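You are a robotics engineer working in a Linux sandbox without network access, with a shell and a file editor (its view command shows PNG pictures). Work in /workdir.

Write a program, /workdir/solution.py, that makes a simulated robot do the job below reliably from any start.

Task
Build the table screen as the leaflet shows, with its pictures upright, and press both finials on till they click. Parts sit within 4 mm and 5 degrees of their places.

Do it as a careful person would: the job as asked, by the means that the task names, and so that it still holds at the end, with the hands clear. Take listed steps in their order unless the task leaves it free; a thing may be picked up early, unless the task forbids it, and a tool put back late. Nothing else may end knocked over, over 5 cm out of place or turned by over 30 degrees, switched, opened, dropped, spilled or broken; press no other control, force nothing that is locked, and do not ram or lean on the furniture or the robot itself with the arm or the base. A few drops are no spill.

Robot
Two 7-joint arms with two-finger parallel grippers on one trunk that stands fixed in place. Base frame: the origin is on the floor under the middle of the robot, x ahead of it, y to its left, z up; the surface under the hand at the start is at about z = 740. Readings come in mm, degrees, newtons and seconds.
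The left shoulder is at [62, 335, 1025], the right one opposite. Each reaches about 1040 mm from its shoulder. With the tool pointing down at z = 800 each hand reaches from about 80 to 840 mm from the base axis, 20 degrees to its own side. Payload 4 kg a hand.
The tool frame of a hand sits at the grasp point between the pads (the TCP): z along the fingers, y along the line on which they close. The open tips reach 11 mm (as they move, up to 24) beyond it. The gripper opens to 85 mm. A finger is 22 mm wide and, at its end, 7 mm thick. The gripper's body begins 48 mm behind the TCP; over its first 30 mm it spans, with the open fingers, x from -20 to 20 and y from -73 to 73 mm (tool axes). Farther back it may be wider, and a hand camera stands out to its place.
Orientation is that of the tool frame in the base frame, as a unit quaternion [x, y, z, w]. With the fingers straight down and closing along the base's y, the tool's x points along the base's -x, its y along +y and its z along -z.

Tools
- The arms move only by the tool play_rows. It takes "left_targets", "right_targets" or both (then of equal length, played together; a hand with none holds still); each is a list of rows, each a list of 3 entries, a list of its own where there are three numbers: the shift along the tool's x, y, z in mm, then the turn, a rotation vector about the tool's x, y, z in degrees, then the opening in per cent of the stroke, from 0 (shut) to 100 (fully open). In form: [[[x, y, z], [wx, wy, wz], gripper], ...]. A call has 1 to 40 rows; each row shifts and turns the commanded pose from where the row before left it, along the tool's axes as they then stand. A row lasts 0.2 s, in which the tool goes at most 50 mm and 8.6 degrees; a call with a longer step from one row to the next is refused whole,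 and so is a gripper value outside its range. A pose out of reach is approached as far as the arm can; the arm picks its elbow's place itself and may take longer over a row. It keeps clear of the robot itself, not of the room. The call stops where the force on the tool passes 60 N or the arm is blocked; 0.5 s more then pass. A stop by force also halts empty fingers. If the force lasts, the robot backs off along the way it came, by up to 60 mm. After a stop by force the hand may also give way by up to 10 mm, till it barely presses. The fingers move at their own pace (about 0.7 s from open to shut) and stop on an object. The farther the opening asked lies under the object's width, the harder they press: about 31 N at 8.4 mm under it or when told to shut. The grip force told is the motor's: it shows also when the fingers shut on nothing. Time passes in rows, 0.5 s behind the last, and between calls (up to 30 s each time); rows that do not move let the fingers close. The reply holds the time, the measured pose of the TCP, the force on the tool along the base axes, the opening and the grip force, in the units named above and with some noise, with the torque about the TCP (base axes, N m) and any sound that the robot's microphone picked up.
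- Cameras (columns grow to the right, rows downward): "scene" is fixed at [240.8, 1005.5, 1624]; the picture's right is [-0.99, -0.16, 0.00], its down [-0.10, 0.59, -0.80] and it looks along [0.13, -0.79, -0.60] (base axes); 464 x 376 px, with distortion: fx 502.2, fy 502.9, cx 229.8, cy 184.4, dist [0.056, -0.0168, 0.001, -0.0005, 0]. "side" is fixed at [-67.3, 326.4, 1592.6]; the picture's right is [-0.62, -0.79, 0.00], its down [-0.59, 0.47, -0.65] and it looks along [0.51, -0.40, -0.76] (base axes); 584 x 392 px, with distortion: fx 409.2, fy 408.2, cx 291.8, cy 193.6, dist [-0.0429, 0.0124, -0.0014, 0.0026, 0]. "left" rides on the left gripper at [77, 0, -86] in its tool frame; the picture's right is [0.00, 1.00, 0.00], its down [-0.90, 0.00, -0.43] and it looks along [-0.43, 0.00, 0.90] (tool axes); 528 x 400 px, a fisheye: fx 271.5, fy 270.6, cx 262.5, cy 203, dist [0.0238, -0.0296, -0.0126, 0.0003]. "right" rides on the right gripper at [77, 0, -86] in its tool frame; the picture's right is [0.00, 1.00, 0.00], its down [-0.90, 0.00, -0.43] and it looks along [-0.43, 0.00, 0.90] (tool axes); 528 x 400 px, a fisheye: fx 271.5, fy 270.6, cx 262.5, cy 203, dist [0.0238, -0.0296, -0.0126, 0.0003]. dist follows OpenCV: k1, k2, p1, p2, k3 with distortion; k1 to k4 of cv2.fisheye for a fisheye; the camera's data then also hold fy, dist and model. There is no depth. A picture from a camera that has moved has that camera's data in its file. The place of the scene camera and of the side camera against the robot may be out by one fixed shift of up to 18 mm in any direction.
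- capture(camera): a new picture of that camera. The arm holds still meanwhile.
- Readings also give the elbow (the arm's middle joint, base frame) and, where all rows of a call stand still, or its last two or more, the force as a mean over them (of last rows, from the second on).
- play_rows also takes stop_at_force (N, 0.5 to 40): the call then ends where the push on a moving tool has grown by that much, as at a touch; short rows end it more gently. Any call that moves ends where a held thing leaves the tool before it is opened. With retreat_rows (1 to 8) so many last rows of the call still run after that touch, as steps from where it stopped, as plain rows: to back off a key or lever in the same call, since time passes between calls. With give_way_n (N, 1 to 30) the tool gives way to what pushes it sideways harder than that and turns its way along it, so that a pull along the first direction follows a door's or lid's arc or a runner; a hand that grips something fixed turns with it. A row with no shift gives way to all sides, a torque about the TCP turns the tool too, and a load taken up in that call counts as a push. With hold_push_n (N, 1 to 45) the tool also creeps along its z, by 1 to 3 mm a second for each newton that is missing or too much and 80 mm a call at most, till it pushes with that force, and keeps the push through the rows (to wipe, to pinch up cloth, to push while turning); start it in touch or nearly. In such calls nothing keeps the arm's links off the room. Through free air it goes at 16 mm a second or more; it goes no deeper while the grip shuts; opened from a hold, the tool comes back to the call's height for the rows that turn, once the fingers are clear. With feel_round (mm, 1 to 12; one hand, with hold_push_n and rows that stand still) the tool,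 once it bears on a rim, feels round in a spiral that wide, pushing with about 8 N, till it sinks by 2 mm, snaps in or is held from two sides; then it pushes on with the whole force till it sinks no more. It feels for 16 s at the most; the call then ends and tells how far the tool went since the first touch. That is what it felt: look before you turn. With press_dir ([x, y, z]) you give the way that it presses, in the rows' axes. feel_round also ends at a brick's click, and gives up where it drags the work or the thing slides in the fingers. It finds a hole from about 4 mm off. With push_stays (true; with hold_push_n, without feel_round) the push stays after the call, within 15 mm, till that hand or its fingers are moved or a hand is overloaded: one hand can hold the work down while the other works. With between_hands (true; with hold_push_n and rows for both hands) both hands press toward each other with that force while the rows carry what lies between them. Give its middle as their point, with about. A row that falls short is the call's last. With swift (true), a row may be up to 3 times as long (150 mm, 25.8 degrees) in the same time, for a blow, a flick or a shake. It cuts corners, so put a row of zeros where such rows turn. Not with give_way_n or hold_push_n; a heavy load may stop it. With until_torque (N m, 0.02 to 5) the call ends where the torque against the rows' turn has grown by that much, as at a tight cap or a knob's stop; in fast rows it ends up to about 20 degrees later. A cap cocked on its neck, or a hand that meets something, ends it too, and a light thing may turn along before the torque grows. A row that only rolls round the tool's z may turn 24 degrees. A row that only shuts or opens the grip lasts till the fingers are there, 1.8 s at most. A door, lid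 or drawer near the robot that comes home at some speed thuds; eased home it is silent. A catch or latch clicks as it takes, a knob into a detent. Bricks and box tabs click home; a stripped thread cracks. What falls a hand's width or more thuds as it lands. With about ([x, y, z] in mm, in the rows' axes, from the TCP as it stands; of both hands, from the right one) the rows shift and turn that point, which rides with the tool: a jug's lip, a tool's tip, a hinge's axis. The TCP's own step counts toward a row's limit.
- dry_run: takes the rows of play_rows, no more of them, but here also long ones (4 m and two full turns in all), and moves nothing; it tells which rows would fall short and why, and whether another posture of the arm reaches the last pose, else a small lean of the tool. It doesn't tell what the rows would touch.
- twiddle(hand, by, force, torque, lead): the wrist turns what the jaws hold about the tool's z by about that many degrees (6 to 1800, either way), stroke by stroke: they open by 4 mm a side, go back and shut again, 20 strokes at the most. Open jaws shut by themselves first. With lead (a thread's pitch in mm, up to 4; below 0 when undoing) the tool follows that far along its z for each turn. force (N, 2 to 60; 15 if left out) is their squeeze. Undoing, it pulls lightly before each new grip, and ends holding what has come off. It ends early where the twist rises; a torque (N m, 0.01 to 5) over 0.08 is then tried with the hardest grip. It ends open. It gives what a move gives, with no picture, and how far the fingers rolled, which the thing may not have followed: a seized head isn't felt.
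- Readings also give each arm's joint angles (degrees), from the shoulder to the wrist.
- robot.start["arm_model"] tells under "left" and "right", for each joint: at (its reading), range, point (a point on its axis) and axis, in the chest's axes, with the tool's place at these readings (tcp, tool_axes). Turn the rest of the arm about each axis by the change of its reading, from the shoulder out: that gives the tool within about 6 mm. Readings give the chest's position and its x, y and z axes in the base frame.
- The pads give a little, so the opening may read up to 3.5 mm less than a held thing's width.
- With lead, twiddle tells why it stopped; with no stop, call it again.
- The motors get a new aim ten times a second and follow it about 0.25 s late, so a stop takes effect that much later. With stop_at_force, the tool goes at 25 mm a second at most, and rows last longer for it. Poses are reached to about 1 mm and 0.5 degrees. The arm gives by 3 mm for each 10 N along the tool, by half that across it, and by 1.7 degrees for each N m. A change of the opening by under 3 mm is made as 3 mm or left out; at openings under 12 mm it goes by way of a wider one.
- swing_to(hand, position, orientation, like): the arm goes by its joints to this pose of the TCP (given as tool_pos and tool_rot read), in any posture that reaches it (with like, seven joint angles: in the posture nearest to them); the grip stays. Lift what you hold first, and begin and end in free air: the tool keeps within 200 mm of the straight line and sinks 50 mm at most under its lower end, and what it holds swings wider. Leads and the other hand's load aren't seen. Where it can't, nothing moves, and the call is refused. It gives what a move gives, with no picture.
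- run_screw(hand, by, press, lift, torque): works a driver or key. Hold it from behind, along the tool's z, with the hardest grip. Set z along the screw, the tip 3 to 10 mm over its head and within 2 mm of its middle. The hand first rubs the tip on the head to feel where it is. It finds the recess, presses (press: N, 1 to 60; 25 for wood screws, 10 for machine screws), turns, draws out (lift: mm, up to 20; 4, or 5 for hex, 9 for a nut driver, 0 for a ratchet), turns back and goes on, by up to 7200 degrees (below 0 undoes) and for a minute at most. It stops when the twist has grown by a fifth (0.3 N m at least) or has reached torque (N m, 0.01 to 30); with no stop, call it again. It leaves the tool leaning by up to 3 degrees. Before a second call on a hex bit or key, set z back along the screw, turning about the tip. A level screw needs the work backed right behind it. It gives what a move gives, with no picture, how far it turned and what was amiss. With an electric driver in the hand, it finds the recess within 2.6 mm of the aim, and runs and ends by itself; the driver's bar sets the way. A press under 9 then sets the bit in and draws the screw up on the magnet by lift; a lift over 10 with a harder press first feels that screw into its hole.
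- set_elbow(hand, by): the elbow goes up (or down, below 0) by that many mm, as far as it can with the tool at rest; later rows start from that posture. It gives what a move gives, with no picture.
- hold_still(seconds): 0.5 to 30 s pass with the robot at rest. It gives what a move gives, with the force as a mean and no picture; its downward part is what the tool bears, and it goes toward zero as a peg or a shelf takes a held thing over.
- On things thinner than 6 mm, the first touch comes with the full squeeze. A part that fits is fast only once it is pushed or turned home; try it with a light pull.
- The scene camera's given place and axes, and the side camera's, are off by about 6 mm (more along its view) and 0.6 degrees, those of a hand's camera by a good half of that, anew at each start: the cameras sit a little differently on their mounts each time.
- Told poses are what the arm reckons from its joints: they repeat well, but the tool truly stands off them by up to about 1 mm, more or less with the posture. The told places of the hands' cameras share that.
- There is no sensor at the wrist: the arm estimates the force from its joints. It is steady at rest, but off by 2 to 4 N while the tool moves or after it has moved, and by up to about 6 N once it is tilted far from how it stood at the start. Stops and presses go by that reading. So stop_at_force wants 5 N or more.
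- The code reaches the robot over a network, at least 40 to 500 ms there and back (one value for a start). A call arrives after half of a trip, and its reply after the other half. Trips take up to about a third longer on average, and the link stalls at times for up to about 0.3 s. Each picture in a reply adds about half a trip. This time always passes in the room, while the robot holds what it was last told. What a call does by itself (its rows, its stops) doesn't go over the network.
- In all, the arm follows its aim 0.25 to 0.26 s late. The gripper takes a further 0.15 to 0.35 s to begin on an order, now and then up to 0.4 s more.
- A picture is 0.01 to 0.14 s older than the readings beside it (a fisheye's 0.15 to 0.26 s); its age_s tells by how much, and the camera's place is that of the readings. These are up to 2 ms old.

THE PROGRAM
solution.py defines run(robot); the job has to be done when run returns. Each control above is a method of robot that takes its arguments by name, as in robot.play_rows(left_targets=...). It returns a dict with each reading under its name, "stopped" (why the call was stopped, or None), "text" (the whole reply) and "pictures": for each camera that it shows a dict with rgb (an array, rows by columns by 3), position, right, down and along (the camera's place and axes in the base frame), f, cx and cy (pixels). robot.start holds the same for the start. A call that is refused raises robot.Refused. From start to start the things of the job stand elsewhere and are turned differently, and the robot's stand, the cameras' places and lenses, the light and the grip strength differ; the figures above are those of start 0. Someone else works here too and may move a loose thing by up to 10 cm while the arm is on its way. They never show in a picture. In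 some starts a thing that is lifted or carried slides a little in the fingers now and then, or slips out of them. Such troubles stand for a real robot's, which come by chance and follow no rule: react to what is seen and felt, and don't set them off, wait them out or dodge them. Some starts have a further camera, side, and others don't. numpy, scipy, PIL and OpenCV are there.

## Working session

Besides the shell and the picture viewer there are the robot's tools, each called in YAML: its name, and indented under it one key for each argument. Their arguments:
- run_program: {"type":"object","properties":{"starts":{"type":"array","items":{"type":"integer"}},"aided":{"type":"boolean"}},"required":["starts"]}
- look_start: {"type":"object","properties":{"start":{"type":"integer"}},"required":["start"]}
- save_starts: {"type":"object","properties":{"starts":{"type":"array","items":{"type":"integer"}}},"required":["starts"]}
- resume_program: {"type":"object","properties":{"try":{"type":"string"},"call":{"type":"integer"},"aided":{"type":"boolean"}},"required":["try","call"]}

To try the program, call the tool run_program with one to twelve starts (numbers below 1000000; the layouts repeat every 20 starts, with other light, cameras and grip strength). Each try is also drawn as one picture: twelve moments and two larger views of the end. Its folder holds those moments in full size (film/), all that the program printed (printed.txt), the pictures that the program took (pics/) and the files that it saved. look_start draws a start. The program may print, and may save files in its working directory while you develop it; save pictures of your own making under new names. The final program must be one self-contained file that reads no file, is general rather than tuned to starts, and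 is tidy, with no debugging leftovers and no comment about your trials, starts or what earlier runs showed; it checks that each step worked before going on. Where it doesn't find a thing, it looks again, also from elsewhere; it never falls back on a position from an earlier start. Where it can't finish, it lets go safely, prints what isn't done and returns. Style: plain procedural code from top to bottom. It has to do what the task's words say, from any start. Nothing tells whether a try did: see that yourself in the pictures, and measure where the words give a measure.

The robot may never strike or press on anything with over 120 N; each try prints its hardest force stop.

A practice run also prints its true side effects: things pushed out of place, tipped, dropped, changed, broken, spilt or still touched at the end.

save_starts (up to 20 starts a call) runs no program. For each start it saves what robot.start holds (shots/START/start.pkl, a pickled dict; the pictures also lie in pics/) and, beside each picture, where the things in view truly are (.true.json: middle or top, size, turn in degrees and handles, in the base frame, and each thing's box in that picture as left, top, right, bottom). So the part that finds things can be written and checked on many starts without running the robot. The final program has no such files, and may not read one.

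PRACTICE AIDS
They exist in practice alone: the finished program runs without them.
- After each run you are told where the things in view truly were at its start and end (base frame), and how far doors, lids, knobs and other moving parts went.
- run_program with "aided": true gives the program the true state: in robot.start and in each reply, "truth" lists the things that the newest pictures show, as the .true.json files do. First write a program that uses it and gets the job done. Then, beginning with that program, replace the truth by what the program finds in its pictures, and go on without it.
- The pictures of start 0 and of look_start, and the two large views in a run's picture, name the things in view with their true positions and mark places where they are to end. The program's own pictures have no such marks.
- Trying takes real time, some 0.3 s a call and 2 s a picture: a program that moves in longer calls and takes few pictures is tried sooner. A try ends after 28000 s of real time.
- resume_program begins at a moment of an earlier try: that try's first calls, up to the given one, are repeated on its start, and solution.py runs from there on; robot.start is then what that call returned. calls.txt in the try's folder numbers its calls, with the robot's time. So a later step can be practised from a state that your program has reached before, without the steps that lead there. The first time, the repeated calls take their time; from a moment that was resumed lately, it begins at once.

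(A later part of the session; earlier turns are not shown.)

View /workdir/v/a.png

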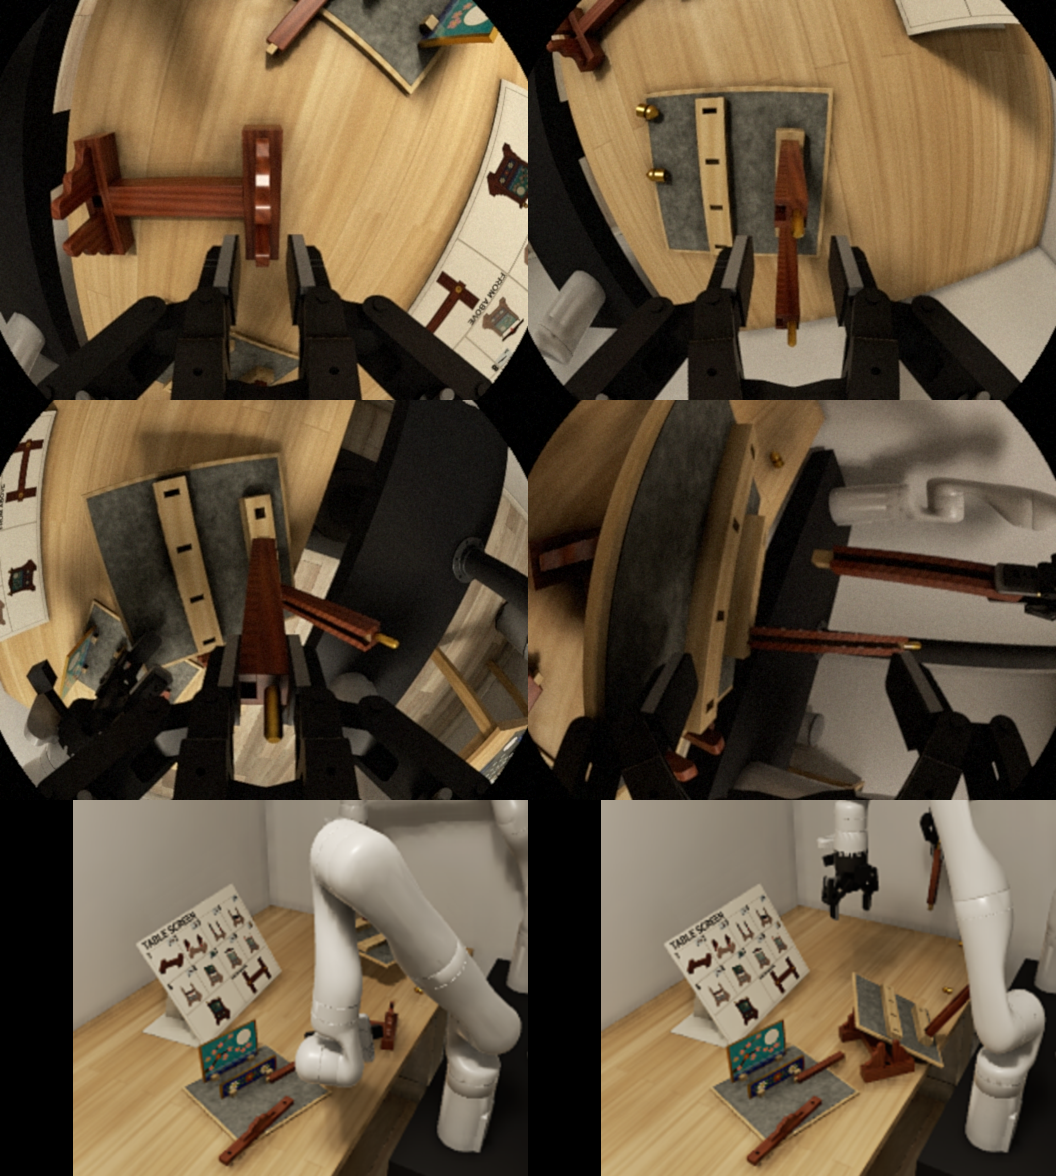

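```bash
cd /workdir; cat > /tmp/exp4.py <<'EOF'
import numpy as np
def run(robot):
    def show(tag, o):
        print(tag, o['right_tool_pos'], 'F', o['right_ft_force'], 'M', o['right_moment'], 'w', o['right_gripper_width'], o['stopped'], [l for l in o['text'].split('\n') if not l.startswith(('time_s','left','right','chest')) and l.strip()])
    def truth():
        o = robot.capture(camera='right')
        for t in o.get('truth', []):
            if 'post' in t['name']: print('    ', {k: v for k, v in t.items() if k not in ('box', 'size', 'handles')})
    print(robot.start['right_tool_rot'], robot.start['right_joint angles'])
    show('start', robot.start); truth()
    show('still', robot.hold_still(seconds=0.5))
    show('shut', robot.play_rows(right_targets=[[[0,0,0],[0,0,0],0]])); truth()
    show('still', robot.hold_still(seconds=0.5))
    show('lift', robot.play_rows(right_targets=[[[0,0,-4.6],[0,0,0],0]]*12, stop_at_force=20)); truth()
    show('still', robot.hold_still(seconds=0.5))
    show('still', robot.hold_still(seconds=1.5)); truth()
EOF
cp /tmp/exp4.py solution.py; sed -n 1,100p src/e_grasping.py; sed -n 60,140p src/a_shapes.py
```

```text
# ---------------------------------------------------------------- taking hold

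X, Y, Z = np.eye(3)
LEANS = (0, 8, -8, 16, -16, 30, -30)
WIDE_LEANS = (0, 15, -15, 30, -30)
STEEP_LEANS = (0, 25, -25, 50, -50, 75, -75)
# Places to hold each part: a point in it, the line on which the fingers close, the ways they may come from,
# the width there, how far the fingertips pass the point, and how the hand may lean about the closing line.
HOLDS = {
    "brace": [((-6, 0, 36), Y, [-Z], 10, (12,), LEANS + (60, -60, 90)), ((4.5, 0, 8), X, [Y, -Y], 45, (3,), (0,)),
              ((4, 0, 6), Y, [X, -X], 10, (4,), WIDE_LEANS)],
    "post": [((0, 0, 146), line, [-Z], 20, (14,), LEANS) for line in (X, Y)]
    + [((0, 0, z), line, [way, -way], 20, (7, 4), WIDE_LEANS) for z in (100, 60) for line, way in ((X, Y), (Y, X))],
    "narrow panel": [((0, 0, 30), Y, [-Z], 6, (6, 1), LEANS)]
    + [((45 * s, 0, 20), Z, [Y, -Y], 40, (1.5,), (0,)) for s in SIDES]
    + [((68 * s, 0, 20), Y, [-s * X], 6, (8,), STEEP_LEANS) for s in SIDES],
    "middle rail": [((x, 0, 7), Y, [-Z, Z], 16.5, (4.5, 2.5), LEANS) for x in (0, 15, -15, 35, -35, 55, -55)]
    + [((x, 0, 7), Z, [Y, -Y], 14, (6,), (0,)) for x in (48, -48)],
    "plum panel": [((x, 0, 90), Y, [-Z], 6, (14,), LEANS) for x in (0, 45, -45)]
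    + [((68 * s, 0, z), Y, [-s * X], 6, (10, 5), STEEP_LEANS) for z in (52, 12, 92) for s in SIDES]
    + [((0, 0, 52 + 44 * s), Y, [-s * Z], 6, (10, 5), STEEP_LEANS[:3]) for s in SIDES],
    "top rail": [((x, 0, 6), Y, [-Z], 22, (3.5, 1.5), LEANS) for x in (0, 25, -25, 55, -55)]
    + [((x, 0, 6), Z, [Y, -Y], 12, (7, 3), WIDE_LEANS[:3]) for x in (64, -64, 85, -85)],
    "finial": [((0, 0, z), Y, [X], 18, (7, 5), WIDE_LEANS) for z in (18, 15.5)]
    + [((0, 0, 12), Y, [-Z], 18, (9,), (0,))],
}
STAND_OFF = 65.0
FAR_OFF = 104.0
failed_holds = []
failed_seatings = {hand: [] for hand in HANDS}


def count_near(pose, poses):
    return sum(np.all(np.array(gap(pose, one)) < (3, 10)) for one in poses)


@lru_cache(maxsize=None)
def grasps(kind):
    """All the ways to hold a part, the best first: the tool's pose in the part, and the width held."""
    found = []
    for rank, (point, closing, ways, width, bites, leans) in enumerate(HOLDS[kind]):
        for way, lean, bite, side in product(ways, leans, bites, SIDES):
            along = carry(turn(*closing * lean), way)
            pose = frame(point + along * (bite - tip_reach(width)), along, side * closing)
            if clearance(hand_at(pose, width + 12), [thing(kind, np.eye(4))]) > 2:
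                cost = 3 * rank + (leans.index(lean) + 1) // 2 + bites.index(bite) + 0.5 * (pose[2, 0] < -0.5)
                found.append({"cost": cost, "pose": pose, "width": width, "point": np.array(point), "rough": False})
    return sorted(found, key=lambda grasp: grasp["cost"])


def scoops(item):
    """Holds for a panel that lies flat. The hand enters at a slant, with one fingertip just under an edge."""
    form, found = item["shape"], []
    if "panel" not in item["kind"] or abs(item["pose"][2, 1]) < 0.9:
        return found
    up, opening = np.sign(item["pose"][2, 1]) * Y, 22
    for inward, aside, slant, bite, side in product((X, -X, Z, -Z), (0, 20, -20), (35, 40, 45), (12, 9, 7, 5), SIDES):
        across = np.cross(up, inward)
        rim = form["middle"] - form["half"] * (inward + up) + aside * across
        along, closing = carry(turn(*slant * across), np.array([inward, up]))
        pose = frame(rim + 3 * up + inward * (bite - tip_reach(6)), inward, side * up)
        entry = frame(rim + (opening / 2 - 1.4) * closing + along * (bite - tip_reach(opening)), along, side * closing)
        cost = 60 + abs(aside) / 5 + slant / 5 - 4 * bite
        found.append({"cost": cost, "pose": pose, "entry": entry, "width": 6, "rough": False})
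    return sorted(found, key=lambda grasp: grasp["cost"])


def pinch_at(item, spot, others):
    """A rough hold, drawn by chance, in which the fingertips just pass a spot on a part; None if it is no good."""
    (yaw, aside, bite), (lean, roll) = chance.uniform((0, -9, 2), (360, 9, 9)), chance.normal(size=2) * (20, 14)
    tips = tool_at(*spot, yaw, lean) @ turn(x=roll) @ shift(aside, 0, bite)
    points = carry(inverse(tips) @ item["pose"], item["shape"]["points"])
    points = points[(abs(points[:, 0]) < 11) & (points[:, 2] < 0)]
    low, high = points[:, 1].min(), points[:, 1].max()
    points = points[(abs(points[:, 0]) < 9) & (points[:, 2] < -2)]
    first, second = points[points[:, 1] < low + 0.7], points[points[:, 1] > high - 0.7]
    skew, width = np.linalg.norm(unit(second - first[:, None])[..., ::2], axis=-1).min(initial=1), high - low
    if not 5 < width < 78 or skew > 0.6:
        return None
    pose = tips @ shift(0, (low + high) / 2, -tip_reach(width))
    room = clearance(hand_at(pose, width + 6), others)
    if room < 1.2 or clearance(hand_at(pose, width + 6), [item]) < 2:
        return None
    depth = min(6, -first[:, 2].min(), -second[:, 2].min())
    lever = np.linalg.norm(carry(inverse(tips), middle_of(item))[::2])
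    cost = 20 * skew + lever / 8 + abs(lean) / 10 + abs(roll) / 5 - 1.5 * depth - 2 * min(room, 4)
    pose = inverse(item["pose"]) @ pose
    return {"cost": cost, "pose": pose, "entry": pose, "width": width, "rough": True}


def pinches(item):
    """Rough holds, the best first. They only serve to lift a part out of a tight spot."""
    points, others = carry(item["pose"], item["shape"]["points"]), things_about(item)
    spots = chance.choice(points[points[:, 2] > points[:, 2].min() + 3], 80000)
    found = islice(filter(None, (pinch_at(item, spot, others) for spot in spots)), 150)
    return sorted(found, key=lambda grasp: grasp["cost"])


    change = inverse(first) @ second
    return np.r_[change[:3, 3], Rotation.from_matrix(change[:3, :3]).as_rotvec(degrees=True)]


def gap(first, second):
    """Distance and angle between two poses."""
    step = step_between(first, second)
    return np.linalg.norm(step[:3]), np.linalg.norm(step[3:])


def heading(vector):
    return np.degrees(np.arctan2(vector[1], vector[0]))


def unit(vectors):
    return vectors / (np.linalg.norm(vectors, axis=-1, keepdims=True) + 1e-12)


# ---------------------------------------------------------------- shapes

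NOTHING, WOOD, PALE, BRASS, DARK, FELT, ENAMEL, PAPER, ROBOT = range(9)


def solid(corners, stuff):
    """A convex solid with its face planes and its edges."""
    corners = np.array(corners, float)
    hull = ConvexHull(corners)
    edges = set()
    for face, neighbours in enumerate(hull.neighbors):
        for across, neighbour in enumerate(neighbours):
            if hull.equations[face, :3] @ hull.equations[neighbour, :3] < 0.999:
                edges.add(tuple(sorted(np.delete(hull.simplices[face], across))))
    planes = np.unique(hull.equations.round(5), axis=0)
    return {"corners": corners, "planes": planes, "edges": sorted(edges), "stuff": stuff}


def box(xs, ys, zs, stuff):
    return solid([(x, y, z) for x in xs for y in ys for z in zs], stuff)


def about(middle, half):
    return middle - half, middle + half


def slab(outline, half, stuff):
    return solid([(x, y, z) for x, z in outline for y in (-half, half)], stuff)


def lathed(profile, stuff, x=0.0, sides=16):
    angles = np.arange(sides) * 2 * np.pi / sides
    return solid([(x + r * np.cos(a), r * np.sin(a), z) for r, z in profile for a in angles], stuff)


def shape(solids, spacing=4.0, shows=lambda x, y, z: True):
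    """A union of solids, with points along their edges, as far as these show well."""
    points, tangents = [], []
    for one in solids:
        for first, second in one["edges"]:
            start, run = one["corners"][first], one["corners"][second] - one["corners"][first]
            count = max(1, round(np.linalg.norm(run) / spacing))
            along = [point for point in start + np.outer(np.arange(0.5, count) / count, run) if shows(*point)]
            points += along
            tangents += [unit(run)] * len(along)
    corners = np.vstack([one["corners"] for one in solids])
    middle = (corners.min(0) + corners.max(0)) / 2
    return {"solids": solids, "points": np.array(points), "tangents": np.array(tangents), "corners": corners,
            "middle": middle, "half": corners.max(0) - middle, "radius": np.linalg.norm(corners - middle, axis=1).max()}


def mirrored(outline):
    return outline + [(-x, z) for x, z in outline]


def panel(height):
    return shape([box((-76, 76), (-3, 3), (0, height), BRASS),
                  box((-71.7, 71.7), (-3.05, 3.05), (3, height - 0.6), ENAMEL)])


def board(fittings):
    return shape([box((-120, 120), (-120, 120), (0, BOARD - 0.1), PALE),
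                  box((-115, 115), (-115, 115), (1, BOARD), FELT)] + fittings, 10.0)
```

resume_program:
  try: "037_start208"
  call: 242
  aided: true

```text
start 208: the program ran to its end; ended at 445 s after 10 calls; force stops 0; side effects: sc post0 is still touched; picture: runs/038_start208/film.png
truly, at the start (base frame, mm): screen base middle [389.0, 112.0, 756.0], turned 16.0 degrees; carved brace middle [478.0, -99.0, 789.0], turned -106.0 degrees; carved brace middle [461.0, -159.0, 789.0], turned -106.0 degrees; carved brace middle [443.0, -218.0, 789.0], turned -106.0 degrees; carved brace middle [426.0, -278.0, 789.0], turned -106.0 degrees; grooved post middle [551.0, -165.0, 851.0], turned 164.0 degrees; grooved post middle [523.0, -261.0, 851.0], turned 164.0 degrees; narrow panel middle [520.0, 414.0, 769.0], turned -109.0 degrees; middle rail middle [460.0, 326.0, 756.0], turned 71.0 degrees; plum blossom panel middle [586.0, 391.0, 801.0], turned -109.0 degrees; top rail middle [423.0, 523.0, 767.0], turned -98.0 degrees; brass finial middle [371.0, -149.0, 758.0], turned 161.0 degrees; brass finial middle [397.0, -68.0, 758.0], turned -31.0 degrees; post board middle [470.0, -194.0, 755.0], turned -106.0 degrees; panel board middle [497.0, 423.0, 751.0], turned -109.0 degrees; screen leaflet middle [806.0, 157.0, 873.0], turned -85.0 degrees
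truly, at the end (base frame, mm): screen base middle [389.0, 112.0, 756.0], turned 17.0 degrees; carved brace middle [322.0, 57.0, 798.0], turned -163.0 degrees; carved brace middle [303.0, 120.0, 798.0], turned 17.0 degrees; carved brace middle [475.0, 103.0, 798.0], turned -163.0 degrees; carved brace middle [456.0, 167.0, 798.0], turned 17.0 degrees; grooved post middle [553.0, -164.0, 906.0], turned 171.0 degrees; grooved post middle [526.0, -275.0, 884.0], turned 170.0 degrees; narrow panel middle [520.0, 414.0, 769.0], turned -109.0 degrees; middle rail middle [460.0, 326.0, 756.0], turned 71.0 degrees; plum blossom panel middle [586.0, 391.0, 801.0], turned -109.0 degrees; top rail middle [423.0, 523.0, 767.0], turned -98.0 degrees; brass finial middle [316.0, -459.0, 749.0], turned -113.0 degrees; brass finial middle [291.0, -128.0, 749.0], turned -177.0 degrees; post board middle [481.0, -195.0, 790.0], turned -99.0 degrees; panel board middle [497.0, 423.0, 751.0], turned -109.0 degrees; screen leaflet middle [806.0, 157.0, 873.0], turned -85.0 degrees
[0.763, 0.647, 0.0, 0.002] [17.4, 33.9, -1.3, 82.2, 1.0, 63.8, 61.6]
start [551.4, -167.3, 926.6] F [0.5, -0.2, 2.8] M [0.21, 0.29, 0.0] w 36.0 None []
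     {'name': 'grooved post', 'centre': [551.0, -165.0, 851.0], 'yaw': 164.0, 'tilt': 0, 'foot_top_z': [750.0, 953.0]}
     {'name': 'grooved post', 'centre': [523.0, -261.0, 851.0], 'yaw': 164.0, 'tilt': 0, 'foot_top_z': [750.0, 953.0]}
     {'name': 'post board', 'centre': [470.0, -194.0, 755.0], 'yaw': -106.0, 'tilt': 0, 'foot_top_z': [740.0, 770.0]}
still [551.7, -167.2, 927.1] F [0.4, -0.3, 2.8] M [0.22, 0.27, -0.02] w 36.0 None []
shut [550.8, -166.3, 927.2] F [0.4, 0.4, 2.7] M [0.24, 0.31, -0.09] w 20.0 None []
     {'name': 'grooved post', 'centre': [551.0, -166.0, 852.0], 'yaw': 170.0, 'tilt': 0, 'foot_top_z': [750.0, 953.0]}
     {'name': 'grooved post', 'centre': [523.0, -261.0, 851.0], 'yaw': 164.0, 'tilt': 0, 'foot_top_z': [750.0, 953.0]}
     {'name': 'post board', 'centre': [470.0, -194.0, 755.0], 'yaw': -106.0, 'tilt': 0, 'foot_top_z': [740.0, 770.0]}
still [550.8, -166.3, 927.1] F [0.4, 0.6, 2.8] M [0.25, 0.33, -0.09] w 20.0 None []
lift [551.8, -166.9, 981.7] F [1.1, 0.4, -6.8] M [0.22, -0.09, -0.09] w 20.0 None []
     {'name': 'grooved post', 'centre': [554.0, -164.0, 907.0], 'yaw': 171.0, 'tilt': 3, 'foot_top_z': [805.0, 1009.0]}
     {'name': 'grooved post', 'centre': [527.0, -275.0, 887.0], 'yaw': 170.0, 'tilt': 15, 'foot_top_z': [786.0, 989.0]}
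     {'name': 'post board', 'centre': [480.0, -195.0, 793.0], 'yaw': -99.0, 'tilt': 11, 'foot_top_z': [746.0, 840.0]}
still [552.1, -166.7, 982.1] F [-0.2, -0.4, -7.5] M [0.3, -0.26, -0.13] w 20.0 None []
still [552.1, -166.7, 982.2] F [-0.2, -0.3, -7.6] M [0.29, -0.27, -0.12] w 20.0 None []
     {'name': 'grooved post', 'centre': [553.0, -164.0, 906.0], 'yaw': 171.0, 'tilt': 3, 'foot_top_z': [804.0, 1008.0]}
     {'name': 'grooved post', 'centre': [526.0, -275.0, 885.0], 'yaw': 170.0, 'tilt': 15, 'foot_top_z': [783.0, 986.0]}
     {'name': 'post board', 'centre': [481.0, -195.0, 790.0], 'yaw': -99.0, 'tilt': 12, 'foot_top_z': [741.0, 839.0]}
```

```bash
cd /workdir; cp /tmp/solution_037.py solution.py; sed -n 100,180p src/e_grasping.py; for k in post brace "narrow panel" "plum panel"; do echo $k; cat runs/02[3-9]*/notes.txt runs/03[036]*/notes.txt 2>/dev/null | grep "close . $k" | grep 't0.0/0' | sed 's/.* y\(-\?[0-9.]*\) t.*/\1/' | python3 -c "
import sys,numpy as np
v=np.array([float(x) for x in sys.stdin if x[0] in '-0123456789']); v=(v+45)%90-45; print(len(v),np.percentile(abs(v),[50,90,97,100]).round(1), np.sort(abs(v))[-8:].round(1))"; done
```

```text
def present_grasp(hand):
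    return {"pose": inverse(arms[hand]["grip"]), "width": arms[hand]["width"], "rough": False}


def grasp_pose(item, grasp):
    """The tool's pose for a grasp of a part as it lies. Where the part lies nearly level, or the hand would have to
    come in too flat, the closing line is turned towards the level, and the part follows as the fingers shut."""
    pose = item["pose"] @ grasp.get("entry", grasp["pose"])
    closing = pose[:3, 1]
    tilt = np.degrees(np.arcsin(min(1.0, abs(closing[2]))))
    if "entry" in grasp or tilt > 24 and pose[2, 2] < -0.55:
        return pose
    point = carry(item["pose"], grasp["point"])
    axis = unit(np.cross(closing, closing * [1, 1, 0]) if tilt < 24 else np.cross(pose[:3, 2], -UP))
    return shift(*point) @ turn(*min(tilt, 33) * axis) @ shift(*-point) @ pose


def way_in(pose):
    return [pose @ shift(z=-back) for back in (0, 12, 25, 45, STAND_OFF)]


def open_above(pose, width, others):
    """Whether the hand can come straight down to a pose."""
    return all(clearance(hand_at(shift(z=up) @ pose, width), others) > 4.5 for up in range(0, 240, 30))


def room_to_take(hand, item, grasp):
    """The opening with which the hand can get at a part in this way and how awkward that is, or None."""
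    pose, others = grasp_pose(item, grasp), things_about(item)
    if pose[2, 2] > -0.5 or clearance(hand_at(pose, grasp["width"]), others) < 0.8:
        return None
    failures = sum(count_near(pose @ same, failed_holds) for same in HALF_TURNS)
    for spare in (16, 10, 6):
        opening, above = min(85.0, grasp["width"] + spare), [way_in(pose)[-1], shift(z=55) @ pose]
        if all(clearance(hand_at(one, opening), others + [item]) > 1.2 for one in way_in(pose)):
            effort = strain(hand, [above[0], pose, above[1]], others) + (16 - spare) / 4 + 6 * failures
            free = effort < np.inf and all(open_above(one, opening, others) for one in above)
            return (opening, effort) if free else None
    return None


def hands_for(item):
    return HANDS if middle_of(item)[1] > 0 else HANDS[::-1]


def around(item, margin):
    return [(value - margin, value + margin) for value in middle_of(item)[:2]]


def find_again(item, find):
    """Puts a loose part where find() has it. Tells how far it is from where it was supposed to be; infinite if lost."""
    supposed = item["pose"]
    scene[:] = things_about(item)
    found = find()
    scene.append(item)
    if not found:
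        return np.inf, np.inf
    item["pose"] = found["pose"] if item["kind"] == "finial" else likest(found, supposed)
    return gap(*(pose @ shift(*item["shape"]["middle"]) for pose in (supposed, item["pose"])))


def look_closely(robot, hand, item):
    views = look(robot, hand)
    return find_again(item, lambda: best_match(item["kind"], views, [item["pose"]]))


def mark_shows(item, views):
    """From -1 to 1, how clearly the pictures show a part's mark where it should be."""
    if item["kind"] not in MARKS:
        return 0.0
    spots, steps, weights = MARKS[item["kind"]]
    points, votes = carry(item["pose"], np.array(spots)[:, None] + [(0, 0, 0), *steps]), []
    for view in views:
        eye, pixels = view["pose"][:3, 3], project(view, points)
        rays, level = points[:, 0] - eye, sample(view["looks"], pixels) @ weights
        seen = in_picture(view, pixels).all(1) & (np.linalg.norm(pixels[:, 1] - pixels[:, 0], axis=1) > 2)
        seen &= cast(eye, unit(rays), scene + [item, view["gripper"]])[0] > np.linalg.norm(rays, axis=1) - 8
        votes += list(np.clip(level[:, 1:].mean(1) - level[:, 0] - 0.8, -1, 1)[seen])
    return sum(votes) / (len(votes) + 10)

post
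121 [0.6 1.4 2.5 4.4] [1.8 2.  2.2 2.5 2.6 3.3 4.2 4.4]
brace
269 [0.3 0.7 0.8 2. ] [0.9 0.9 0.9 0.9 1.  1.  1.1 2. ]
narrow panel
65 [0.3 0.5 0.6 0.7] [0.5 0.5 0.6 0.6 0.6 0.6 0.6 0.7]
plum panel
55 [0.3 0.5 0.5 0.6] [0.5 0.5 0.5 0.5 0.5 0.5 0.6 0.6]
```

```bash
cd /workdir; grep -n "^def " src/b_vision.py src/d_finding.py src/f_building.py; sed -n '/^def fit(/,/^def /p' src/b_vision.py; sed -n '/^def find_again(/,/^def /p' src/*.py
```

```text
src/b_vision.py:9:def make_view(picture, hand, tool, width):
src/b_vision.py:23:def to_pixels(view, points):
src/b_vision.py:31:def to_rays(view, pixels):
src/b_vision.py:39:def project(view, points):
src/b_vision.py:43:def in_picture(view, pixels):
src/b_vision.py:49:def sample(image, pixels):
src/b_vision.py:54:def outline(view, item, others):
src/b_vision.py:76:def find_edges(view, edges, seen_as, reach):
src/b_vision.py:103:def adjust(pairs, seen_as, spread, reaches, start=None):
src/b_vision.py:138:def fit(views, items, others, freedoms, rounds=((9, 6, 4), (3, 2, 2))):
src/d_finding.py:16:def grid(xs, ys, height):
src/d_finding.py:21:def learn_table_looks(view):
src/d_finding.py:28:def likeness(view, kind):
src/d_finding.py:38:def find_wall(view):
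src/d_finding.py:48:def unhidden(view, items):
src/d_finding.py:57:def unexplained(kind, views):
src/d_finding.py:63:def coloured(kind, stuff):
src/d_finding.py:67:def top_view(kind, rest, cell):
src/d_finding.py:83:def search(kind, views, area, count):
src/d_finding.py:116:def best_distinct(kind, peaks, count):
src/d_finding.py:127:def skin(kind):
src/d_finding.py:140:def search_freely(kind, views, area, count):
src/d_finding.py:168:def laid_down(kind, pose):
src/d_finding.py:175:def looseness(item, may_tilt=True):
src/d_finding.py:183:def nearest_views(views, point, count=5):
src/d_finding.py:188:def tilts_to_try(kind, views, pose):
src/d_finding.py:196:def best_match(kind, views, guesses, riders=()):
src/d_finding.py:218:def grippers(views):
src/d_finding.py:222:def best_of(views, item, guesses, freedom):
src/d_finding.py:235:def fingertips(views):
src/d_finding.py:239:def find_fingertips(views):
src/d_finding.py:253:def calibrate(views):
src/d_finding.py:273:def the_base():
src/d_finding.py:277:def holder():
src/d_finding.py:281:def seated():
src/d_finding.py:285:def set_base(pose):
src/d_finding.py:292:def find_base(views, area):
src/d_finding.py:306:def sits_in(views, item, seat):
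src/d_finding.py:319:def find_loose(kind, views, guesses, area):
src/d_finding.py:328:def number_missing(kind):
src/d_finding.py:332:def find_parts(views, places):
src/d_finding.py:348:def survey(robot, lean=0):
src/d_finding.py:373:def recognise(views):
src/f_building.py:19:def lowest_lift(kind, pose, width, others):
src/f_building.py:34:def way_to_seat(hand, item, seat, grasp):
src/f_building.py:51:def takeovers(giver, item, seat, hold):
src/f_building.py:66:def ways_to_take(item, holds):
src/f_building.py:70:def direct_grasp(item, seat):
src/f_building.py:81:def open_grasps(item, holds):
src/f_building.py:88:def choose_grasp(item, seat):
src/f_building.py:103:def watching_poses(hand, point, across):
src/f_building.py:119:def watch(robot, hand, item, point, coming):
src/f_building.py:146:def fit_frame(views, rounds, loose=(), between=BETWEEN_CAMERAS):
src/f_building.py:155:def look_at_frame(robot, hand):
src/f_building.py:180:def between_pads(hand, pose):
src/f_building.py:186:def measure_in_hand(robot, hand, item):
src/f_building.py:209:def over_seat(seat, lift):
src/f_building.py:222:def tool_over(hand, seat, lift, aside=np.eye(4)):
src/f_building.py:226:def misfit(item, pose):
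src/f_building.py:233:def half_length(item):
src/f_building.py:237:def slant(item):
src/f_building.py:242:def height_left(item, seat):
src/f_building.py:247:def line_up(robot, hand, item, seat, lift, aside=np.eye(4)):
src/f_building.py:261:def enter(robot, hand, item, seat):
src/f_building.py:279:def slide_home(robot, hand, item, seat, drop):
src/f_building.py:287:def press_till_click(robot, hand, seat):
src/f_building.py:298:def check_seat(robot, hand, item, seat):
src/f_building.py:304:def seat_part(robot, hand, item, seat, drop):
src/f_building.py:333:def meeting_poses(giver, item, grasp):
src/f_building.py:351:def hand_over(robot, giver, item, seat):
src/f_building.py:380:def fit_part(robot, kind, seat):
src/f_building.py:402:def build(robot):
src/f_building.py:419:def finish(robot):
src/f_building.py:430:def run(robot):
def fit(views, items, others, freedoms, rounds=((9, 6, 4), (3, 2, 2))):
    """Moves items and cameras till the items' edges meet the pictures; gives the share met for each item.

    A freedom is (members, pivot, spread): the members move together about the pivot's axes, or each about
    its own if there is none. An item with a view of its own is looked for in that view alone."""
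    members = views + items
    first = [member["pose"] for member in members]
    moves = [[k for k, freedom in enumerate(freedoms) if among(member, freedom[0])] for member in members]
    pivots = [None if pivot is None else (pivot, inverse(pivot)) for _, pivot, _ in freedoms]
    spread = np.maximum(np.concatenate([freedom[2] for freedom in freedoms]), 1e-3)
    links = [(v, len(views) + i) for v, view in enumerate(views) for i, item in enumerate(items)
             if item.get("view", view) is view]

    def poses_for(numbers):
        steps, poses = [nudge(step) for step in numbers.reshape(-1, 6)], []
        for pose, chosen in zip(first, moves):
            for k in chosen:
                pose = pose @ steps[k] if pivots[k] is None else pivots[k][0] @ steps[k] @ pivots[k][1] @ pose
            poses.append(pose)
        return np.array(poses)

    def seen_as(numbers):
        poses = poses_for(numbers)
        return inverse(poses[[v for v, _ in links]]) @ poses[[i for _, i in links]]

    numbers, present = None, [item for item in items if "view" not in item]
    present += [other for other in others if not among(other, items)]
    for reaches in rounds:
        pairs = [(members[v], outline(members[v], members[i], present)) for v, i in links]
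        numbers, tally = adjust(pairs, seen_as, spread, reaches, numbers)
        for member, pose in zip(members, poses_for(numbers)):
            member["pose"] = pose
    owners = np.array([i for _, i in links]) - len(views)
    return [tally[owners == i, 0].sum() / (tally[owners == i, 1].sum() + 8) for i in range(len(items))]
def find_again(item, find):
    """Puts a loose part where find() has it. Tells how far it is from where it was supposed to be; infinite if lost."""
    supposed = item["pose"]
    scene[:] = things_about(item)
    found = find()
    scene.append(item)
    if not found:
        return np.inf, np.inf
    item["pose"] = found["pose"] if item["kind"] == "finial" else likest(found, supposed)
    return gap(*(pose @ shift(*item["shape"]["middle"]) for pose in (supposed, item["pose"])))


def look_closely(robot, hand, item):
```

```bash
cd /workdir; sed -n 168,234p src/d_finding.py; sed -n 319,404p src/d_finding.py; sed -n 180,208p src/f_building.py; sed -n 304,332p src/f_building.py; sed -n 380,439p src/f_building.py
```

```text
def laid_down(kind, pose):
    """A pose on the table, or on a board if the thing's middle is over one."""
    middle = np.r_[carry(pose, SHAPES[kind]["middle"])[:2], TABLE + 1]
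    on_board = kind in RESTS and any(distance_to(item, middle) < 0 for item in scene if item["kind"] in RACKS)
    return shift(z=BOARD * on_board) @ pose


def looseness(item, may_tilt=True):
    """A pivot in the item's middle and how far the item may be from its supposed pose."""
    if not may_tilt:
        return shift(*middle_of(item)), ON_TABLE
    pivot = item["pose"] @ shift(*item["shape"]["middle"])
    return pivot, np.array([3, 3, 3, 8, 8, 0] if item["kind"] == "finial" else [4, 4, 4, 3, 6, 6.0])


def nearest_views(views, point, count=5):
    seeing = [view for view in views if in_picture(view, project(view, point))]
    return sorted(seeing, key=lambda view: np.linalg.norm(view["pose"][:3, 3] - point))[:count]


def tilts_to_try(kind, views, pose):
    """Whether a thing is fitted as level as it is supposed to be, free to tilt, or both."""
    if kind not in RESTS or len(views) == 1:
        return [False]
    rests = any(np.allclose(abs(pose[2, :3]), abs(rest[2, :3]), atol=0.002) for rest in RESTS[kind] + [turn()])
    return [False, True] if rests else [True]


def best_match(kind, views, guesses, riders=()):
    """Fits a thing, with the parts that ride on it, from each guess. Gives the best, or None if it is poor.

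    A part is taken to have tilted or risen from its guess only if that fits clearly better."""
    best, best_share = None, MATCH if kind in RESTS or kind == "base" else 0.25
    for pose, may_tilt in ((pose, tilt) for pose in guesses for tilt in tilts_to_try(kind, views, pose)):
        item = thing(kind, pose)
        items = [item] + [thing(part, pose @ seat) for part, seat in riders]
        near = nearest_views(views, middle_of(item))
        if near:
            shares = fit(near, items, scene, [(items, *looseness(item, may_tilt))])
            item["share"] = (shares[0] + np.mean(shares[1:] or shares)) / 2 - 0.07 * may_tilt
            if kind == "finial" and abs(item["pose"][2, 2]) < 0.95:
                item["pose"] = frame(item["pose"][:3, 3], item["pose"][:3, 2], np.cross(UP, item["pose"][:3, 2]))
            if kind == "middle rail" and abs(item["pose"][2, 2]) < 0.7:
                item["share"] -= 0.08
            if item["share"] > best_share and not any(
                    distance_to(other, middle_of(item)) < 0 for other in scene if other["kind"] in ("base", *RESTS)):
                best, best_share = item, item["share"]
    return best


def grippers(views):
    return [view["gripper"] for view in views]


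def best_of(views, item, guesses, freedom):
    """Fits a part from each guess and leaves it at the best; poses near the first guess are favoured.
    Gives the share met."""
    results, middle = [], shift(*item["shape"]["middle"])
    for pose in guesses:
        item["pose"] = pose
        share = fit(views, [item], scene + grippers(views), [([item], *freedom)], ((8, 5, 3), (3, 2)))[0]
        distance, angle = gap(guesses[0] @ middle, item["pose"] @ middle)
        results.append((share - min(0.1, 0.004 * distance) - min(0.18, 0.01 * angle), share, item["pose"]))
    _, share, item["pose"] = max(results, key=lambda result: result[0])
    return share


def find_loose(kind, views, guesses, area):
    """The best fit of a loose part: as guessed, resting somewhere in the area or, failing that, in any pose there."""
    found = best_match(kind, views, guesses + search(kind, views, area, 5))
    if found and found["share"] > CLOSE_MATCH:
        return found
    leaning = best_match(kind, views, search_freely(kind, views, area, 10))
    return max(filter(None, (found, leaning)), key=lambda item: item["share"], default=None)


def number_missing(kind):
    return sum(part == kind for part, _ in SEATS) - len(of_kind(kind))


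def find_parts(views, places):
    """Adds the loose parts to the scene: first those that are in their supposed (kind, pose), then the others."""
    kinds = "post", "plum panel", "narrow panel", "brace", "top rail", "middle rail", "finial"
    guesses = {kind: [pose for part, pose in places if part == kind] for kind in kinds}
    for kind in kinds:
        for pose in guesses[kind]:
            item = number_missing(kind) and best_match(kind, views, [pose])
            if item and item["share"] > SURE_MATCH:
                scene.append(item)
    for kind in kinds:
        for _ in range(number_missing(kind)):
            item = find_loose(kind, views, guesses[kind], WHOLE_TABLE)
            if item:
                scene.append(item)


def survey(robot, lean=0):
    """Looks the table over with the free hands and finds all things anew; with a part in hand, the base alone."""
    for hand in HANDS:
        if where(hand)[2, 3] < 1030 or arms[hand]["held"]:
            park(robot, hand)
    unseen, views = thing("unseen things", shift(z=TABLE)), []
    scene.append(unseen)
    try:
        for hand, side in SIDE.items():
            if arms[hand]["held"]:
                continue
            set_opening(robot, hand, 85.0)
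            for x, y, yaw in ((470, 130, 0), (470, 430, 0), (520, 110, 180), (520, 420, 180)):
                y = off_the_wall(side * y, 170)
                poses = [tool_at(x + lean, y, 1060, yaw + side * (lean + extra)) for extra in (0, 25, 50)]
                reach(robot, hand, next((pose for pose in poses if reachable(hand, [pose], scene)), poses[0]))
                views += look(robot, hand)
    finally:
        scene[:] = things_about(unseen)
    if holder() is None:
        recognise(views)
    elif not find_base(views, WHOLE_TABLE):
        raise Trouble("the base is not to be seen")


def recognise(views):
    old = scene[:]
    first_time = not of_kind("base")
    scene[:] = [item for item in old if item["kind"] in ("table", "wall", "mast", "base") or "seat" in item]
    if first_time:
        for hand in HANDS:
            find_fingertips([view for view in views if view["hand"] == hand])
        scene.extend(thing("base", pose) for pose in search("base", views, WHOLE_TABLE, 1))
        calibrate(views)
    if not of_kind("base") or not find_base(views, WHOLE_TABLE):
        scene[:] = old
        raise Trouble("the base is not to be seen")
    slots = []
    for kind in ("leaflet", *RACKS):
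        riders = [rider for rider in RACKS.get(kind, ()) if any(
            item["kind"] == rider[0] and "seat" not in item for item in old) or first_time]
        guesses = [item["pose"] for item in old if item["kind"] == kind] + search(kind, views, WHOLE_TABLE, 5)
        item = best_match(kind, views, guesses, riders)
        if item:
            scene.append(item)
            slots += [(part, item["pose"] @ slot) for part, slot in RACKS.get(kind, ())]
    slots += [(item["kind"], item["pose"]) for item in old if item["kind"] in RESTS and "seat" not in item]
    if first_time:
        calibrate(views)
    else:
        kind, seat = SEATS[len(seated())]
        item = thing(kind, the_base()["pose"] @ seat)
        if (kind != "finial" or clicked()) and sits_in(nearest_views(views, middle_of(item)), item, seat):
            scene.append(item)
        else:
            slots.append((kind, the_base()["pose"] @ seat))
    find_parts(views, slots)
def between_pads(hand, pose):
    """The pose nearest to this one that a part can take by sliding and turning between the pads."""
    pads, first = where(hand) @ PADS, inverse(PADS) @ arms[hand]["first grip"]
    return pads @ nudge(step_between(pads, pose @ inverse(first)) * [1, 0, 1, 0, 1, 0]) @ first


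def measure_in_hand(robot, hand, item):
    """Learns where the frame is and how the part sits in the fingers. Tells whether that is much as supposed."""
    views, arm = look_at_frame(robot, hand), arms[hand]
    pads, supposed = where(hand) @ PADS, between_pads(hand, where(hand) @ arm["grip"])
    slides = [(0, down, 0) for down in (0, 7, 14, 21, 28, -7)]
    wider = list(product((0, 5, -5), (0, 7, 14, 21, 28, -7, -14, -21, -28), (0,))) + list(
        product((0,), (0, 7, 14, 21), (10, -10, 22, -22)))
    for changes in (slides, wider):
        guesses = [pads @ shift(x, 0, z) @ turn(y=angle) @ inverse(pads) @ supposed for x, z, angle in changes]
        share = best_of(views, item, guesses, (pads, IN_THE_FINGERS))
        if share > 0.58:
            break
    if share < 0.3:
        item["pose"] = supposed
        raise Trouble(f"the {item['kind']} cannot be made out in the hand")
    item["pose"] = between_pads(hand, item["pose"])
    fit_frame(views, ((3, 2, 2),), [(item, pads, IN_THE_FINGERS)] + [(part, None, IN_ITS_SEAT) for part in seated()],
              BETWEEN_CAMERAS / 4)
    arm["grip"] = inverse(where(hand)) @ item["pose"]
    distance, angle = gap(inverse(supposed) @ pads, inverse(item["pose"]) @ pads)
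    return distance < 7 and angle < 10


def seat_part(robot, hand, item, seat, drop):
    """Takes the held part to its seat, puts it in, lets go and looks whether it sits."""
    kind, seated_pose = item["kind"], the_base()["pose"] @ seat @ inverse(arms[hand]["grip"])
    lifts = [ARRIVAL[kind], 69, MOUTH[kind] + 6] if kind == "post" else [ARRIVAL[kind], MOUTH[kind] + 6]
    watched = over_seat(seat, MOUTH[kind] + (55 if kind == "post" else 10))[:3, 3]
    coming = way_in(tool_over(hand, seat, drop))[::4]
    failed_seatings[hand].append(seated_pose)
    reach(robot, hand, tool_over(hand, seat, ARRIVAL[kind]), coming)
    watch(robot, OTHER[hand], item, watched, coming)
    sounds.clear()
    try:
        for lift, lower in zip(lifts, lifts[1:]):
            line_up(robot, hand, item, seat, lift)
            go(robot, hand, tool_over(hand, seat, lower), 3, stop_at_force=8)
        enter(robot, hand, item, seat)
        if kind == "finial":
            press_till_click(robot, hand, seat)
        else:
            slide_home(robot, hand, item, seat, drop)
    except Trouble:
        stop_pressing(robot, hand)
        if arms[hand]["held"] and height_left(item, seat) < ARRIVAL[kind]:
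            move(robot, hand, shift(z=ARRIVAL[kind] - height_left(item, seat)) @ aimed(hand), 3, stop_at_force=10)
        raise
    failed_seatings[hand].pop()
    let_go(robot, hand, rise=12)
    check_seat(robot, hand, item, seat)


def fit_part(robot, kind, seat):
    """Gets a part of this kind into a hand that can seat it, and seats it."""
    for _ in range(5):
        if holder():
            hand = holder()
            item, grasp = arms[hand]["held"], present_grasp(hand)
        else:
            loose = [item for item in of_kind(kind) if "seat" not in item]
            if not loose:
                raise Trouble(f"no {kind} is to be seen")
            in_the_way = [item for item in loose if clearance(item, [the_base()] + seated()) < 10]
            item = next((item for item in in_the_way or loose if direct_grasp(item, seat)), (in_the_way or loose)[0])
            hand, grasp = pick_up(robot, item, lambda: choose_grasp(item, seat))
        way = way_to_seat(hand, item, seat, grasp)
        if way:
            seat_part(robot, hand, item, *way[:2])
            return
        if grasp["rough"] or not hand_over(robot, hand, item, seat):
            lay_down(robot, hand, lambda: direct_grasp(item, seat))
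    raise Trouble(f"no hand can bring the {kind} to its seat")


def build(robot):
    """Works through the leaflet; after a mishap it looks afresh and goes on from what it sees."""
    mishaps, must_look = 0, True
    while len(seated()) < len(SEATS) and mishaps < 10:
        done = len(seated())
        try:
            if must_look:
                survey(robot, (0, 0, 25, -25)[mishaps % 4])
            else:
                fit_part(robot, *SEATS[done])
            mishaps, must_look = mishaps * (len(seated()) == done), False
        except (Trouble, robot.Refused) as trouble:
            print(f"Trying again: {trouble}")
            mishaps += 1
            must_look = must_look or holder() is None or mishaps % 3 == 0


def finish(robot):
    """Leaves both hands empty and clear of the work."""
    for hand in HANDS:
        try:
            if arms[hand]["held"]:
                lay_down(robot, hand, lambda: True)
            park(robot, hand)
        except (Trouble, robot.Refused) as trouble:
            print(f"While clearing away: {trouble}")


def run(robot):
    set_up_arms(robot.start)
    views = [make_view(robot.start["pictures"][hand], hand, where(hand), arms[hand]["width"]) for hand in HANDS]
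    for view in views:
        learn_table_looks(view)
    scene[:] = [thing("table", shift(z=TABLE)), thing("mast", shift(z=TABLE)), find_wall(views[1])]
    build(robot)
    finish(robot)
    missing = [kind for kind, _ in SEATS[len(seated()):]]
    print(f"Not done: {', '.join(missing)}" if missing else "The screen is built.")
```

```bash
cd /workdir; cat > /tmp/lift.py <<'EOF'
import sys; sys.path.insert(0,'tools')
from dbg import *
import re,collections
m=module(); R=collections.defaultdict(list); Y=[]
for f in sorted(glob.glob('runs/02[3-9]*_start*/log.pkl')+glob.glob('runs/03[036]*/log.pkl')):
    try: L=pickle.load(open(f,'rb')); N=open(f.replace('log.pkl','notes.txt')).read()
    except Exception: continue
    for mm in re.finditer(r'\[(\d+) t\d+\] grip (.) ([a-z ]+) ([\d.]+) cost',N):
        i=int(mm[1]); h={'l':'left','r':'right'}[mm[2]]
        if i+1>=len(L) or not isinstance(L[i+1][2],dict) or L[i+1][1].get('stop_at_force')!=20: continue
        a,b=L[i][2],L[i+1][2]
        R[mm[3]].append((f[5:-8],i,a[h+'_ft_force'][2],b[h+'_ft_force'][2],np.linalg.norm(np.subtract(a[h+'_moment'],b[h+'_moment'])[:2]),L[i][2][h+'_moment'][2]-L[i-1][2][h+'_moment'][2]))
    try:
        S=pickle.load(open(f.replace('log.pkl','snaps.pkl'),'rb'))
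        T=[t for e in L if isinstance(e[2],dict) for t in e[2].get('truth',[]) if t['name']=='post board']
        for s in S:
            if s[0]=='look_closely' and s[3][0][s[2][1][1]]['kind']=='post':
                b=[x for x in s[3][0] if x['kind']=='post board']
                t=[t for e in L[:s[1]+3] if isinstance(e[2],dict) for t in e[2].get('truth',[]) if t['name']=='post board']
                if b and t: Y.append((m.heading(b[0]['pose'][:3,0])-t[-1]['yaw']-90+180)%360-180)
    except Exception as e: pass
for k,v in R.items():
    A=np.array([x[2:] for x in v]); d=A[:,1]-A[:,0]
    print(k,len(v),'dFz',np.percentile(d,[0,3,50,97,100]).round(1),'after',np.percentile(A[:,1],[0,3,50,97,100]).round(1),'dM',np.percentile(A[:,2],[50,97,100]).round(2),'twist',np.percentile(abs(A[:,3]),[50,97,100]).round(2))
    for x in v:
        if x[3]-x[2]<-8.5: print('   ',x)
print(len(Y),np.percentile(np.abs(Y),[50,90,100]))
EOF
OMP_NUM_THREADS=1 python3 /tmp/lift.py 2>&1 | cut -c1-200 | head -50
```

```text
brace 333 dFz [-6.  -4.4 -1.7  0.8  1.7] after [-4.7 -2.8 -0.8  1.2  2.6] dM [0.2  0.45 0.6 ] twist [0.01 0.09 0.19]
post 131 dFz [-5.3 -4.2 -1.9  0.5  1.4] after [-4.7 -3.3 -1.2  1.   2.3] dM [0.19 0.49 0.74] twist [0.01 0.08 0.11]
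narrow panel 77 dFz [-4.8 -3.7 -1.6  0.1  0.8] after [-4.6 -3.7 -1.1  1.3  1.6] dM [0.21 0.48 0.52] twist [0.02 0.1  0.24]
middle rail 83 dFz [-5.4 -4.  -1.1  0.7  1.3] after [-4.6 -3.1 -0.8  1.5  2.2] dM [0.23 0.42 0.62] twist [0.02 0.09 0.32]
plum panel 65 dFz [-7.7 -5.4 -3.   0.   0.3] after [-4.8 -3.9 -2.2  0.5  1.8] dM [0.21 0.52 0.57] twist [0.02 0.09 0.21]
top rail 58 dFz [-4.3 -3.8 -2.   0.   1.4] after [-4.  -3.6 -1.1  1.5  1.9] dM [0.28 0.48 0.57] twist [0.02 0.13 0.15]
finial 145 dFz [-9.1 -4.2 -1.3  1.   1.3] after [-4.1 -3.4 -0.8  1.   1.9] dM [0.19 0.42 0.48] twist [0.01 0.1  0.25]
    ('027_start146', 658, 9.9, 0.8, np.float64(0.2012461179749811), -0.25)
131 [0.12 0.35 0.55]
```

```bash
cd /workdir; cat > /tmp/exp4.py <<'EOF'
import numpy as np
def run(robot):
    def row(s=(0,0,0), t=0, g=0, n=1, **k): return robot.play_rows(right_targets=[[[v/n for v in s],[0,0,t/n],g]]*n, **k)
    def truth():
        o = robot.capture(camera='right'); T = o.get('truth', [])
        p = max((t for t in T if t['name']=='grooved post'), key=lambda t: t['centre'][1]); b = [t for t in T if t['name']=='post board'][0]
        return f"post {p['centre']} y{p['yaw']} t{p['tilt']} board {b['centre']} y{b['yaw']} t{b['tilt']}"
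    row(t=6.5, g=42, n=2)
    for tw, off in [(0,0),(0,1.5),(0,-1.5),(0,3),(0,-3),(2,0),(-2,0),(3.5,0),(-3.5,0),(2,2),(-2,-2),(5,0),(-5,0)]:
        row((0,off,0), tw, 42, 2); a = row(); t0 = truth()
        b = row((0,0,-14), n=4, stop_at_force=20); t1 = truth()
        print(tw, off, 'Fz', a['right_ft_force'][2], b['right_ft_force'][2], t0[:38], '->', t1)
        row((0,0,14), n=7); row(g=42); row(t=-tw, g=42); row((0,-off,0), g=42)
EOF
cp /tmp/exp4.py solution.py
```

```text
(no output)
```

resume_program:
  try: "037_start208"
  call: 242
  aided: true

```text
start 208: the program ran to its end; ended at 561 s after 118 calls; force stops 0; side effects: none; picture: runs/039_start208/film.png
truly, at the start (base frame, mm): screen base middle [389.0, 112.0, 756.0], turned 16.0 degrees; carved brace middle [478.0, -99.0, 789.0], turned -106.0 degrees; carved brace middle [461.0, -159.0, 789.0], turned -106.0 degrees; carved brace middle [443.0, -218.0, 789.0], turned -106.0 degrees; carved brace middle [426.0, -278.0, 789.0], turned -106.0 degrees; grooved post middle [551.0, -165.0, 851.0], turned 164.0 degrees; grooved post middle [523.0, -261.0, 851.0], turned 164.0 degrees; narrow panel middle [520.0, 414.0, 769.0], turned -109.0 degrees; middle rail middle [460.0, 326.0, 756.0], turned 71.0 degrees; plum blossom panel middle [586.0, 391.0, 801.0], turned -109.0 degrees; top rail middle [423.0, 523.0, 767.0], turned -98.0 degrees; brass finial middle [371.0, -149.0, 758.0], turned 161.0 degrees; brass finial middle [397.0, -68.0, 758.0], turned -31.0 degrees; post board middle [470.0, -194.0, 755.0], turned -106.0 degrees; panel board middle [497.0, 423.0, 751.0], turned -109.0 degrees; screen leaflet middle [806.0, 157.0, 873.0], turned -85.0 degrees
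truly, at the end (base frame, mm): screen base middle [389.0, 112.0, 756.0], turned 17.0 degrees; carved brace middle [322.0, 57.0, 798.0], turned -163.0 degrees; carved brace middle [303.0, 120.0, 798.0], turned 17.0 degrees; carved brace middle [475.0, 103.0, 798.0], turned -163.0 degrees; carved brace middle [456.0, 167.0, 798.0], turned 17.0 degrees; grooved post middle [553.0, -164.0, 851.0], turned 169.0 degrees; grooved post middle [526.0, -261.0, 851.0], turned 164.0 degrees; narrow panel middle [520.0, 414.0, 769.0], turned -109.0 degrees; middle rail middle [460.0, 326.0, 756.0], turned 71.0 degrees; plum blossom panel middle [586.0, 391.0, 801.0], turned -109.0 degrees; top rail middle [423.0, 523.0, 767.0], turned -98.0 degrees; brass finial middle [373.0, -153.0, 758.0], turned -103.0 degrees; brass finial middle [396.0, -72.0, 758.0], turned -127.0 degrees; post board middle [472.0, -193.0, 755.0], turned -106.0 degrees; panel board middle [497.0, 423.0, 751.0], turned -109.0 degrees; screen leaflet middle [806.0, 157.0, 873.0], turned -85.0 degrees
0 0 Fz 1.1 -2.1 post [551.0, -165.0, 852.0] y164.0 t0  -> post [552.0, -165.0, 866.0] y164.0 t0 board [470.0, -194.0, 755.0] y-106.0 t0
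0 1.5 Fz 0.9 -1.5 post [552.0, -166.0, 852.0] y164.0 t1  -> post [552.0, -166.0, 866.0] y164.0 t0 board [470.0, -194.0, 755.0] y-106.0 t0
0 -1.5 Fz 2.0 -1.8 post [551.0, -166.0, 852.0] y164.0 t0  -> post [550.0, -166.0, 866.0] y164.0 t0 board [470.0, -194.0, 755.0] y-106.0 t0
0 3 Fz 1.9 0.7 post [553.0, -166.0, 852.0] y164.0 t1  -> post [553.0, -166.0, 866.0] y164.0 t1 board [470.0, -194.0, 755.0] y-106.0 t0
0 -3 Fz 0.3 -0.7 post [550.0, -165.0, 852.0] y164.0 t1  -> post [550.0, -165.0, 865.0] y164.0 t1 board [470.0, -194.0, 755.0] y-106.0 t0
2 0 Fz 2.2 -1.7 post [552.0, -165.0, 852.0] y162.0 t0  -> post [552.0, -165.0, 866.0] y162.0 t0 board [470.0, -194.0, 755.0] y-106.0 t0
-2 0 Fz 2.1 -1.2 post [551.0, -166.0, 852.0] y166.0 t0  -> post [551.0, -166.0, 865.0] y166.0 t0 board [470.0, -194.0, 755.0] y-106.0 t0
3.5 0 Fz 2.2 -2.0 post [552.0, -165.0, 852.0] y160.0 t0  -> post [552.0, -165.0, 866.0] y160.0 t0 board [470.0, -194.0, 755.0] y-106.0 t0
-3.5 0 Fz 1.3 -1.6 post [551.0, -165.0, 852.0] y168.0 t0  -> post [552.0, -164.0, 866.0] y168.0 t0 board [470.0, -194.0, 755.0] y-106.0 t0
2 2 Fz 1.1 -0.8 post [553.0, -165.0, 852.0] y162.0 t1  -> post [553.0, -165.0, 865.0] y162.0 t1 board [470.0, -194.0, 755.0] y-106.0 t0
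-2 -2 Fz 1.1 -1.4 post [550.0, -165.0, 852.0] y167.0 t0  -> post [550.0, -165.0, 866.0] y167.0 t0 board [470.0, -194.0, 755.0] y-106.0 t0
5 0 Fz 0.4 -0.8 post [551.0, -165.0, 852.0] y159.0 t0  -> post [551.0, -165.0, 866.0] y159.0 t0 board [470.0, -194.0, 755.0] y-106.0 t0
-5 0 Fz 2.7 -5.9 post [552.0, -165.0, 852.0] y170.0 t0  -> post [552.0, -164.0, 863.0] y169.0 t0 board [472.0, -193.0, 761.0] y-106.0 t2
```

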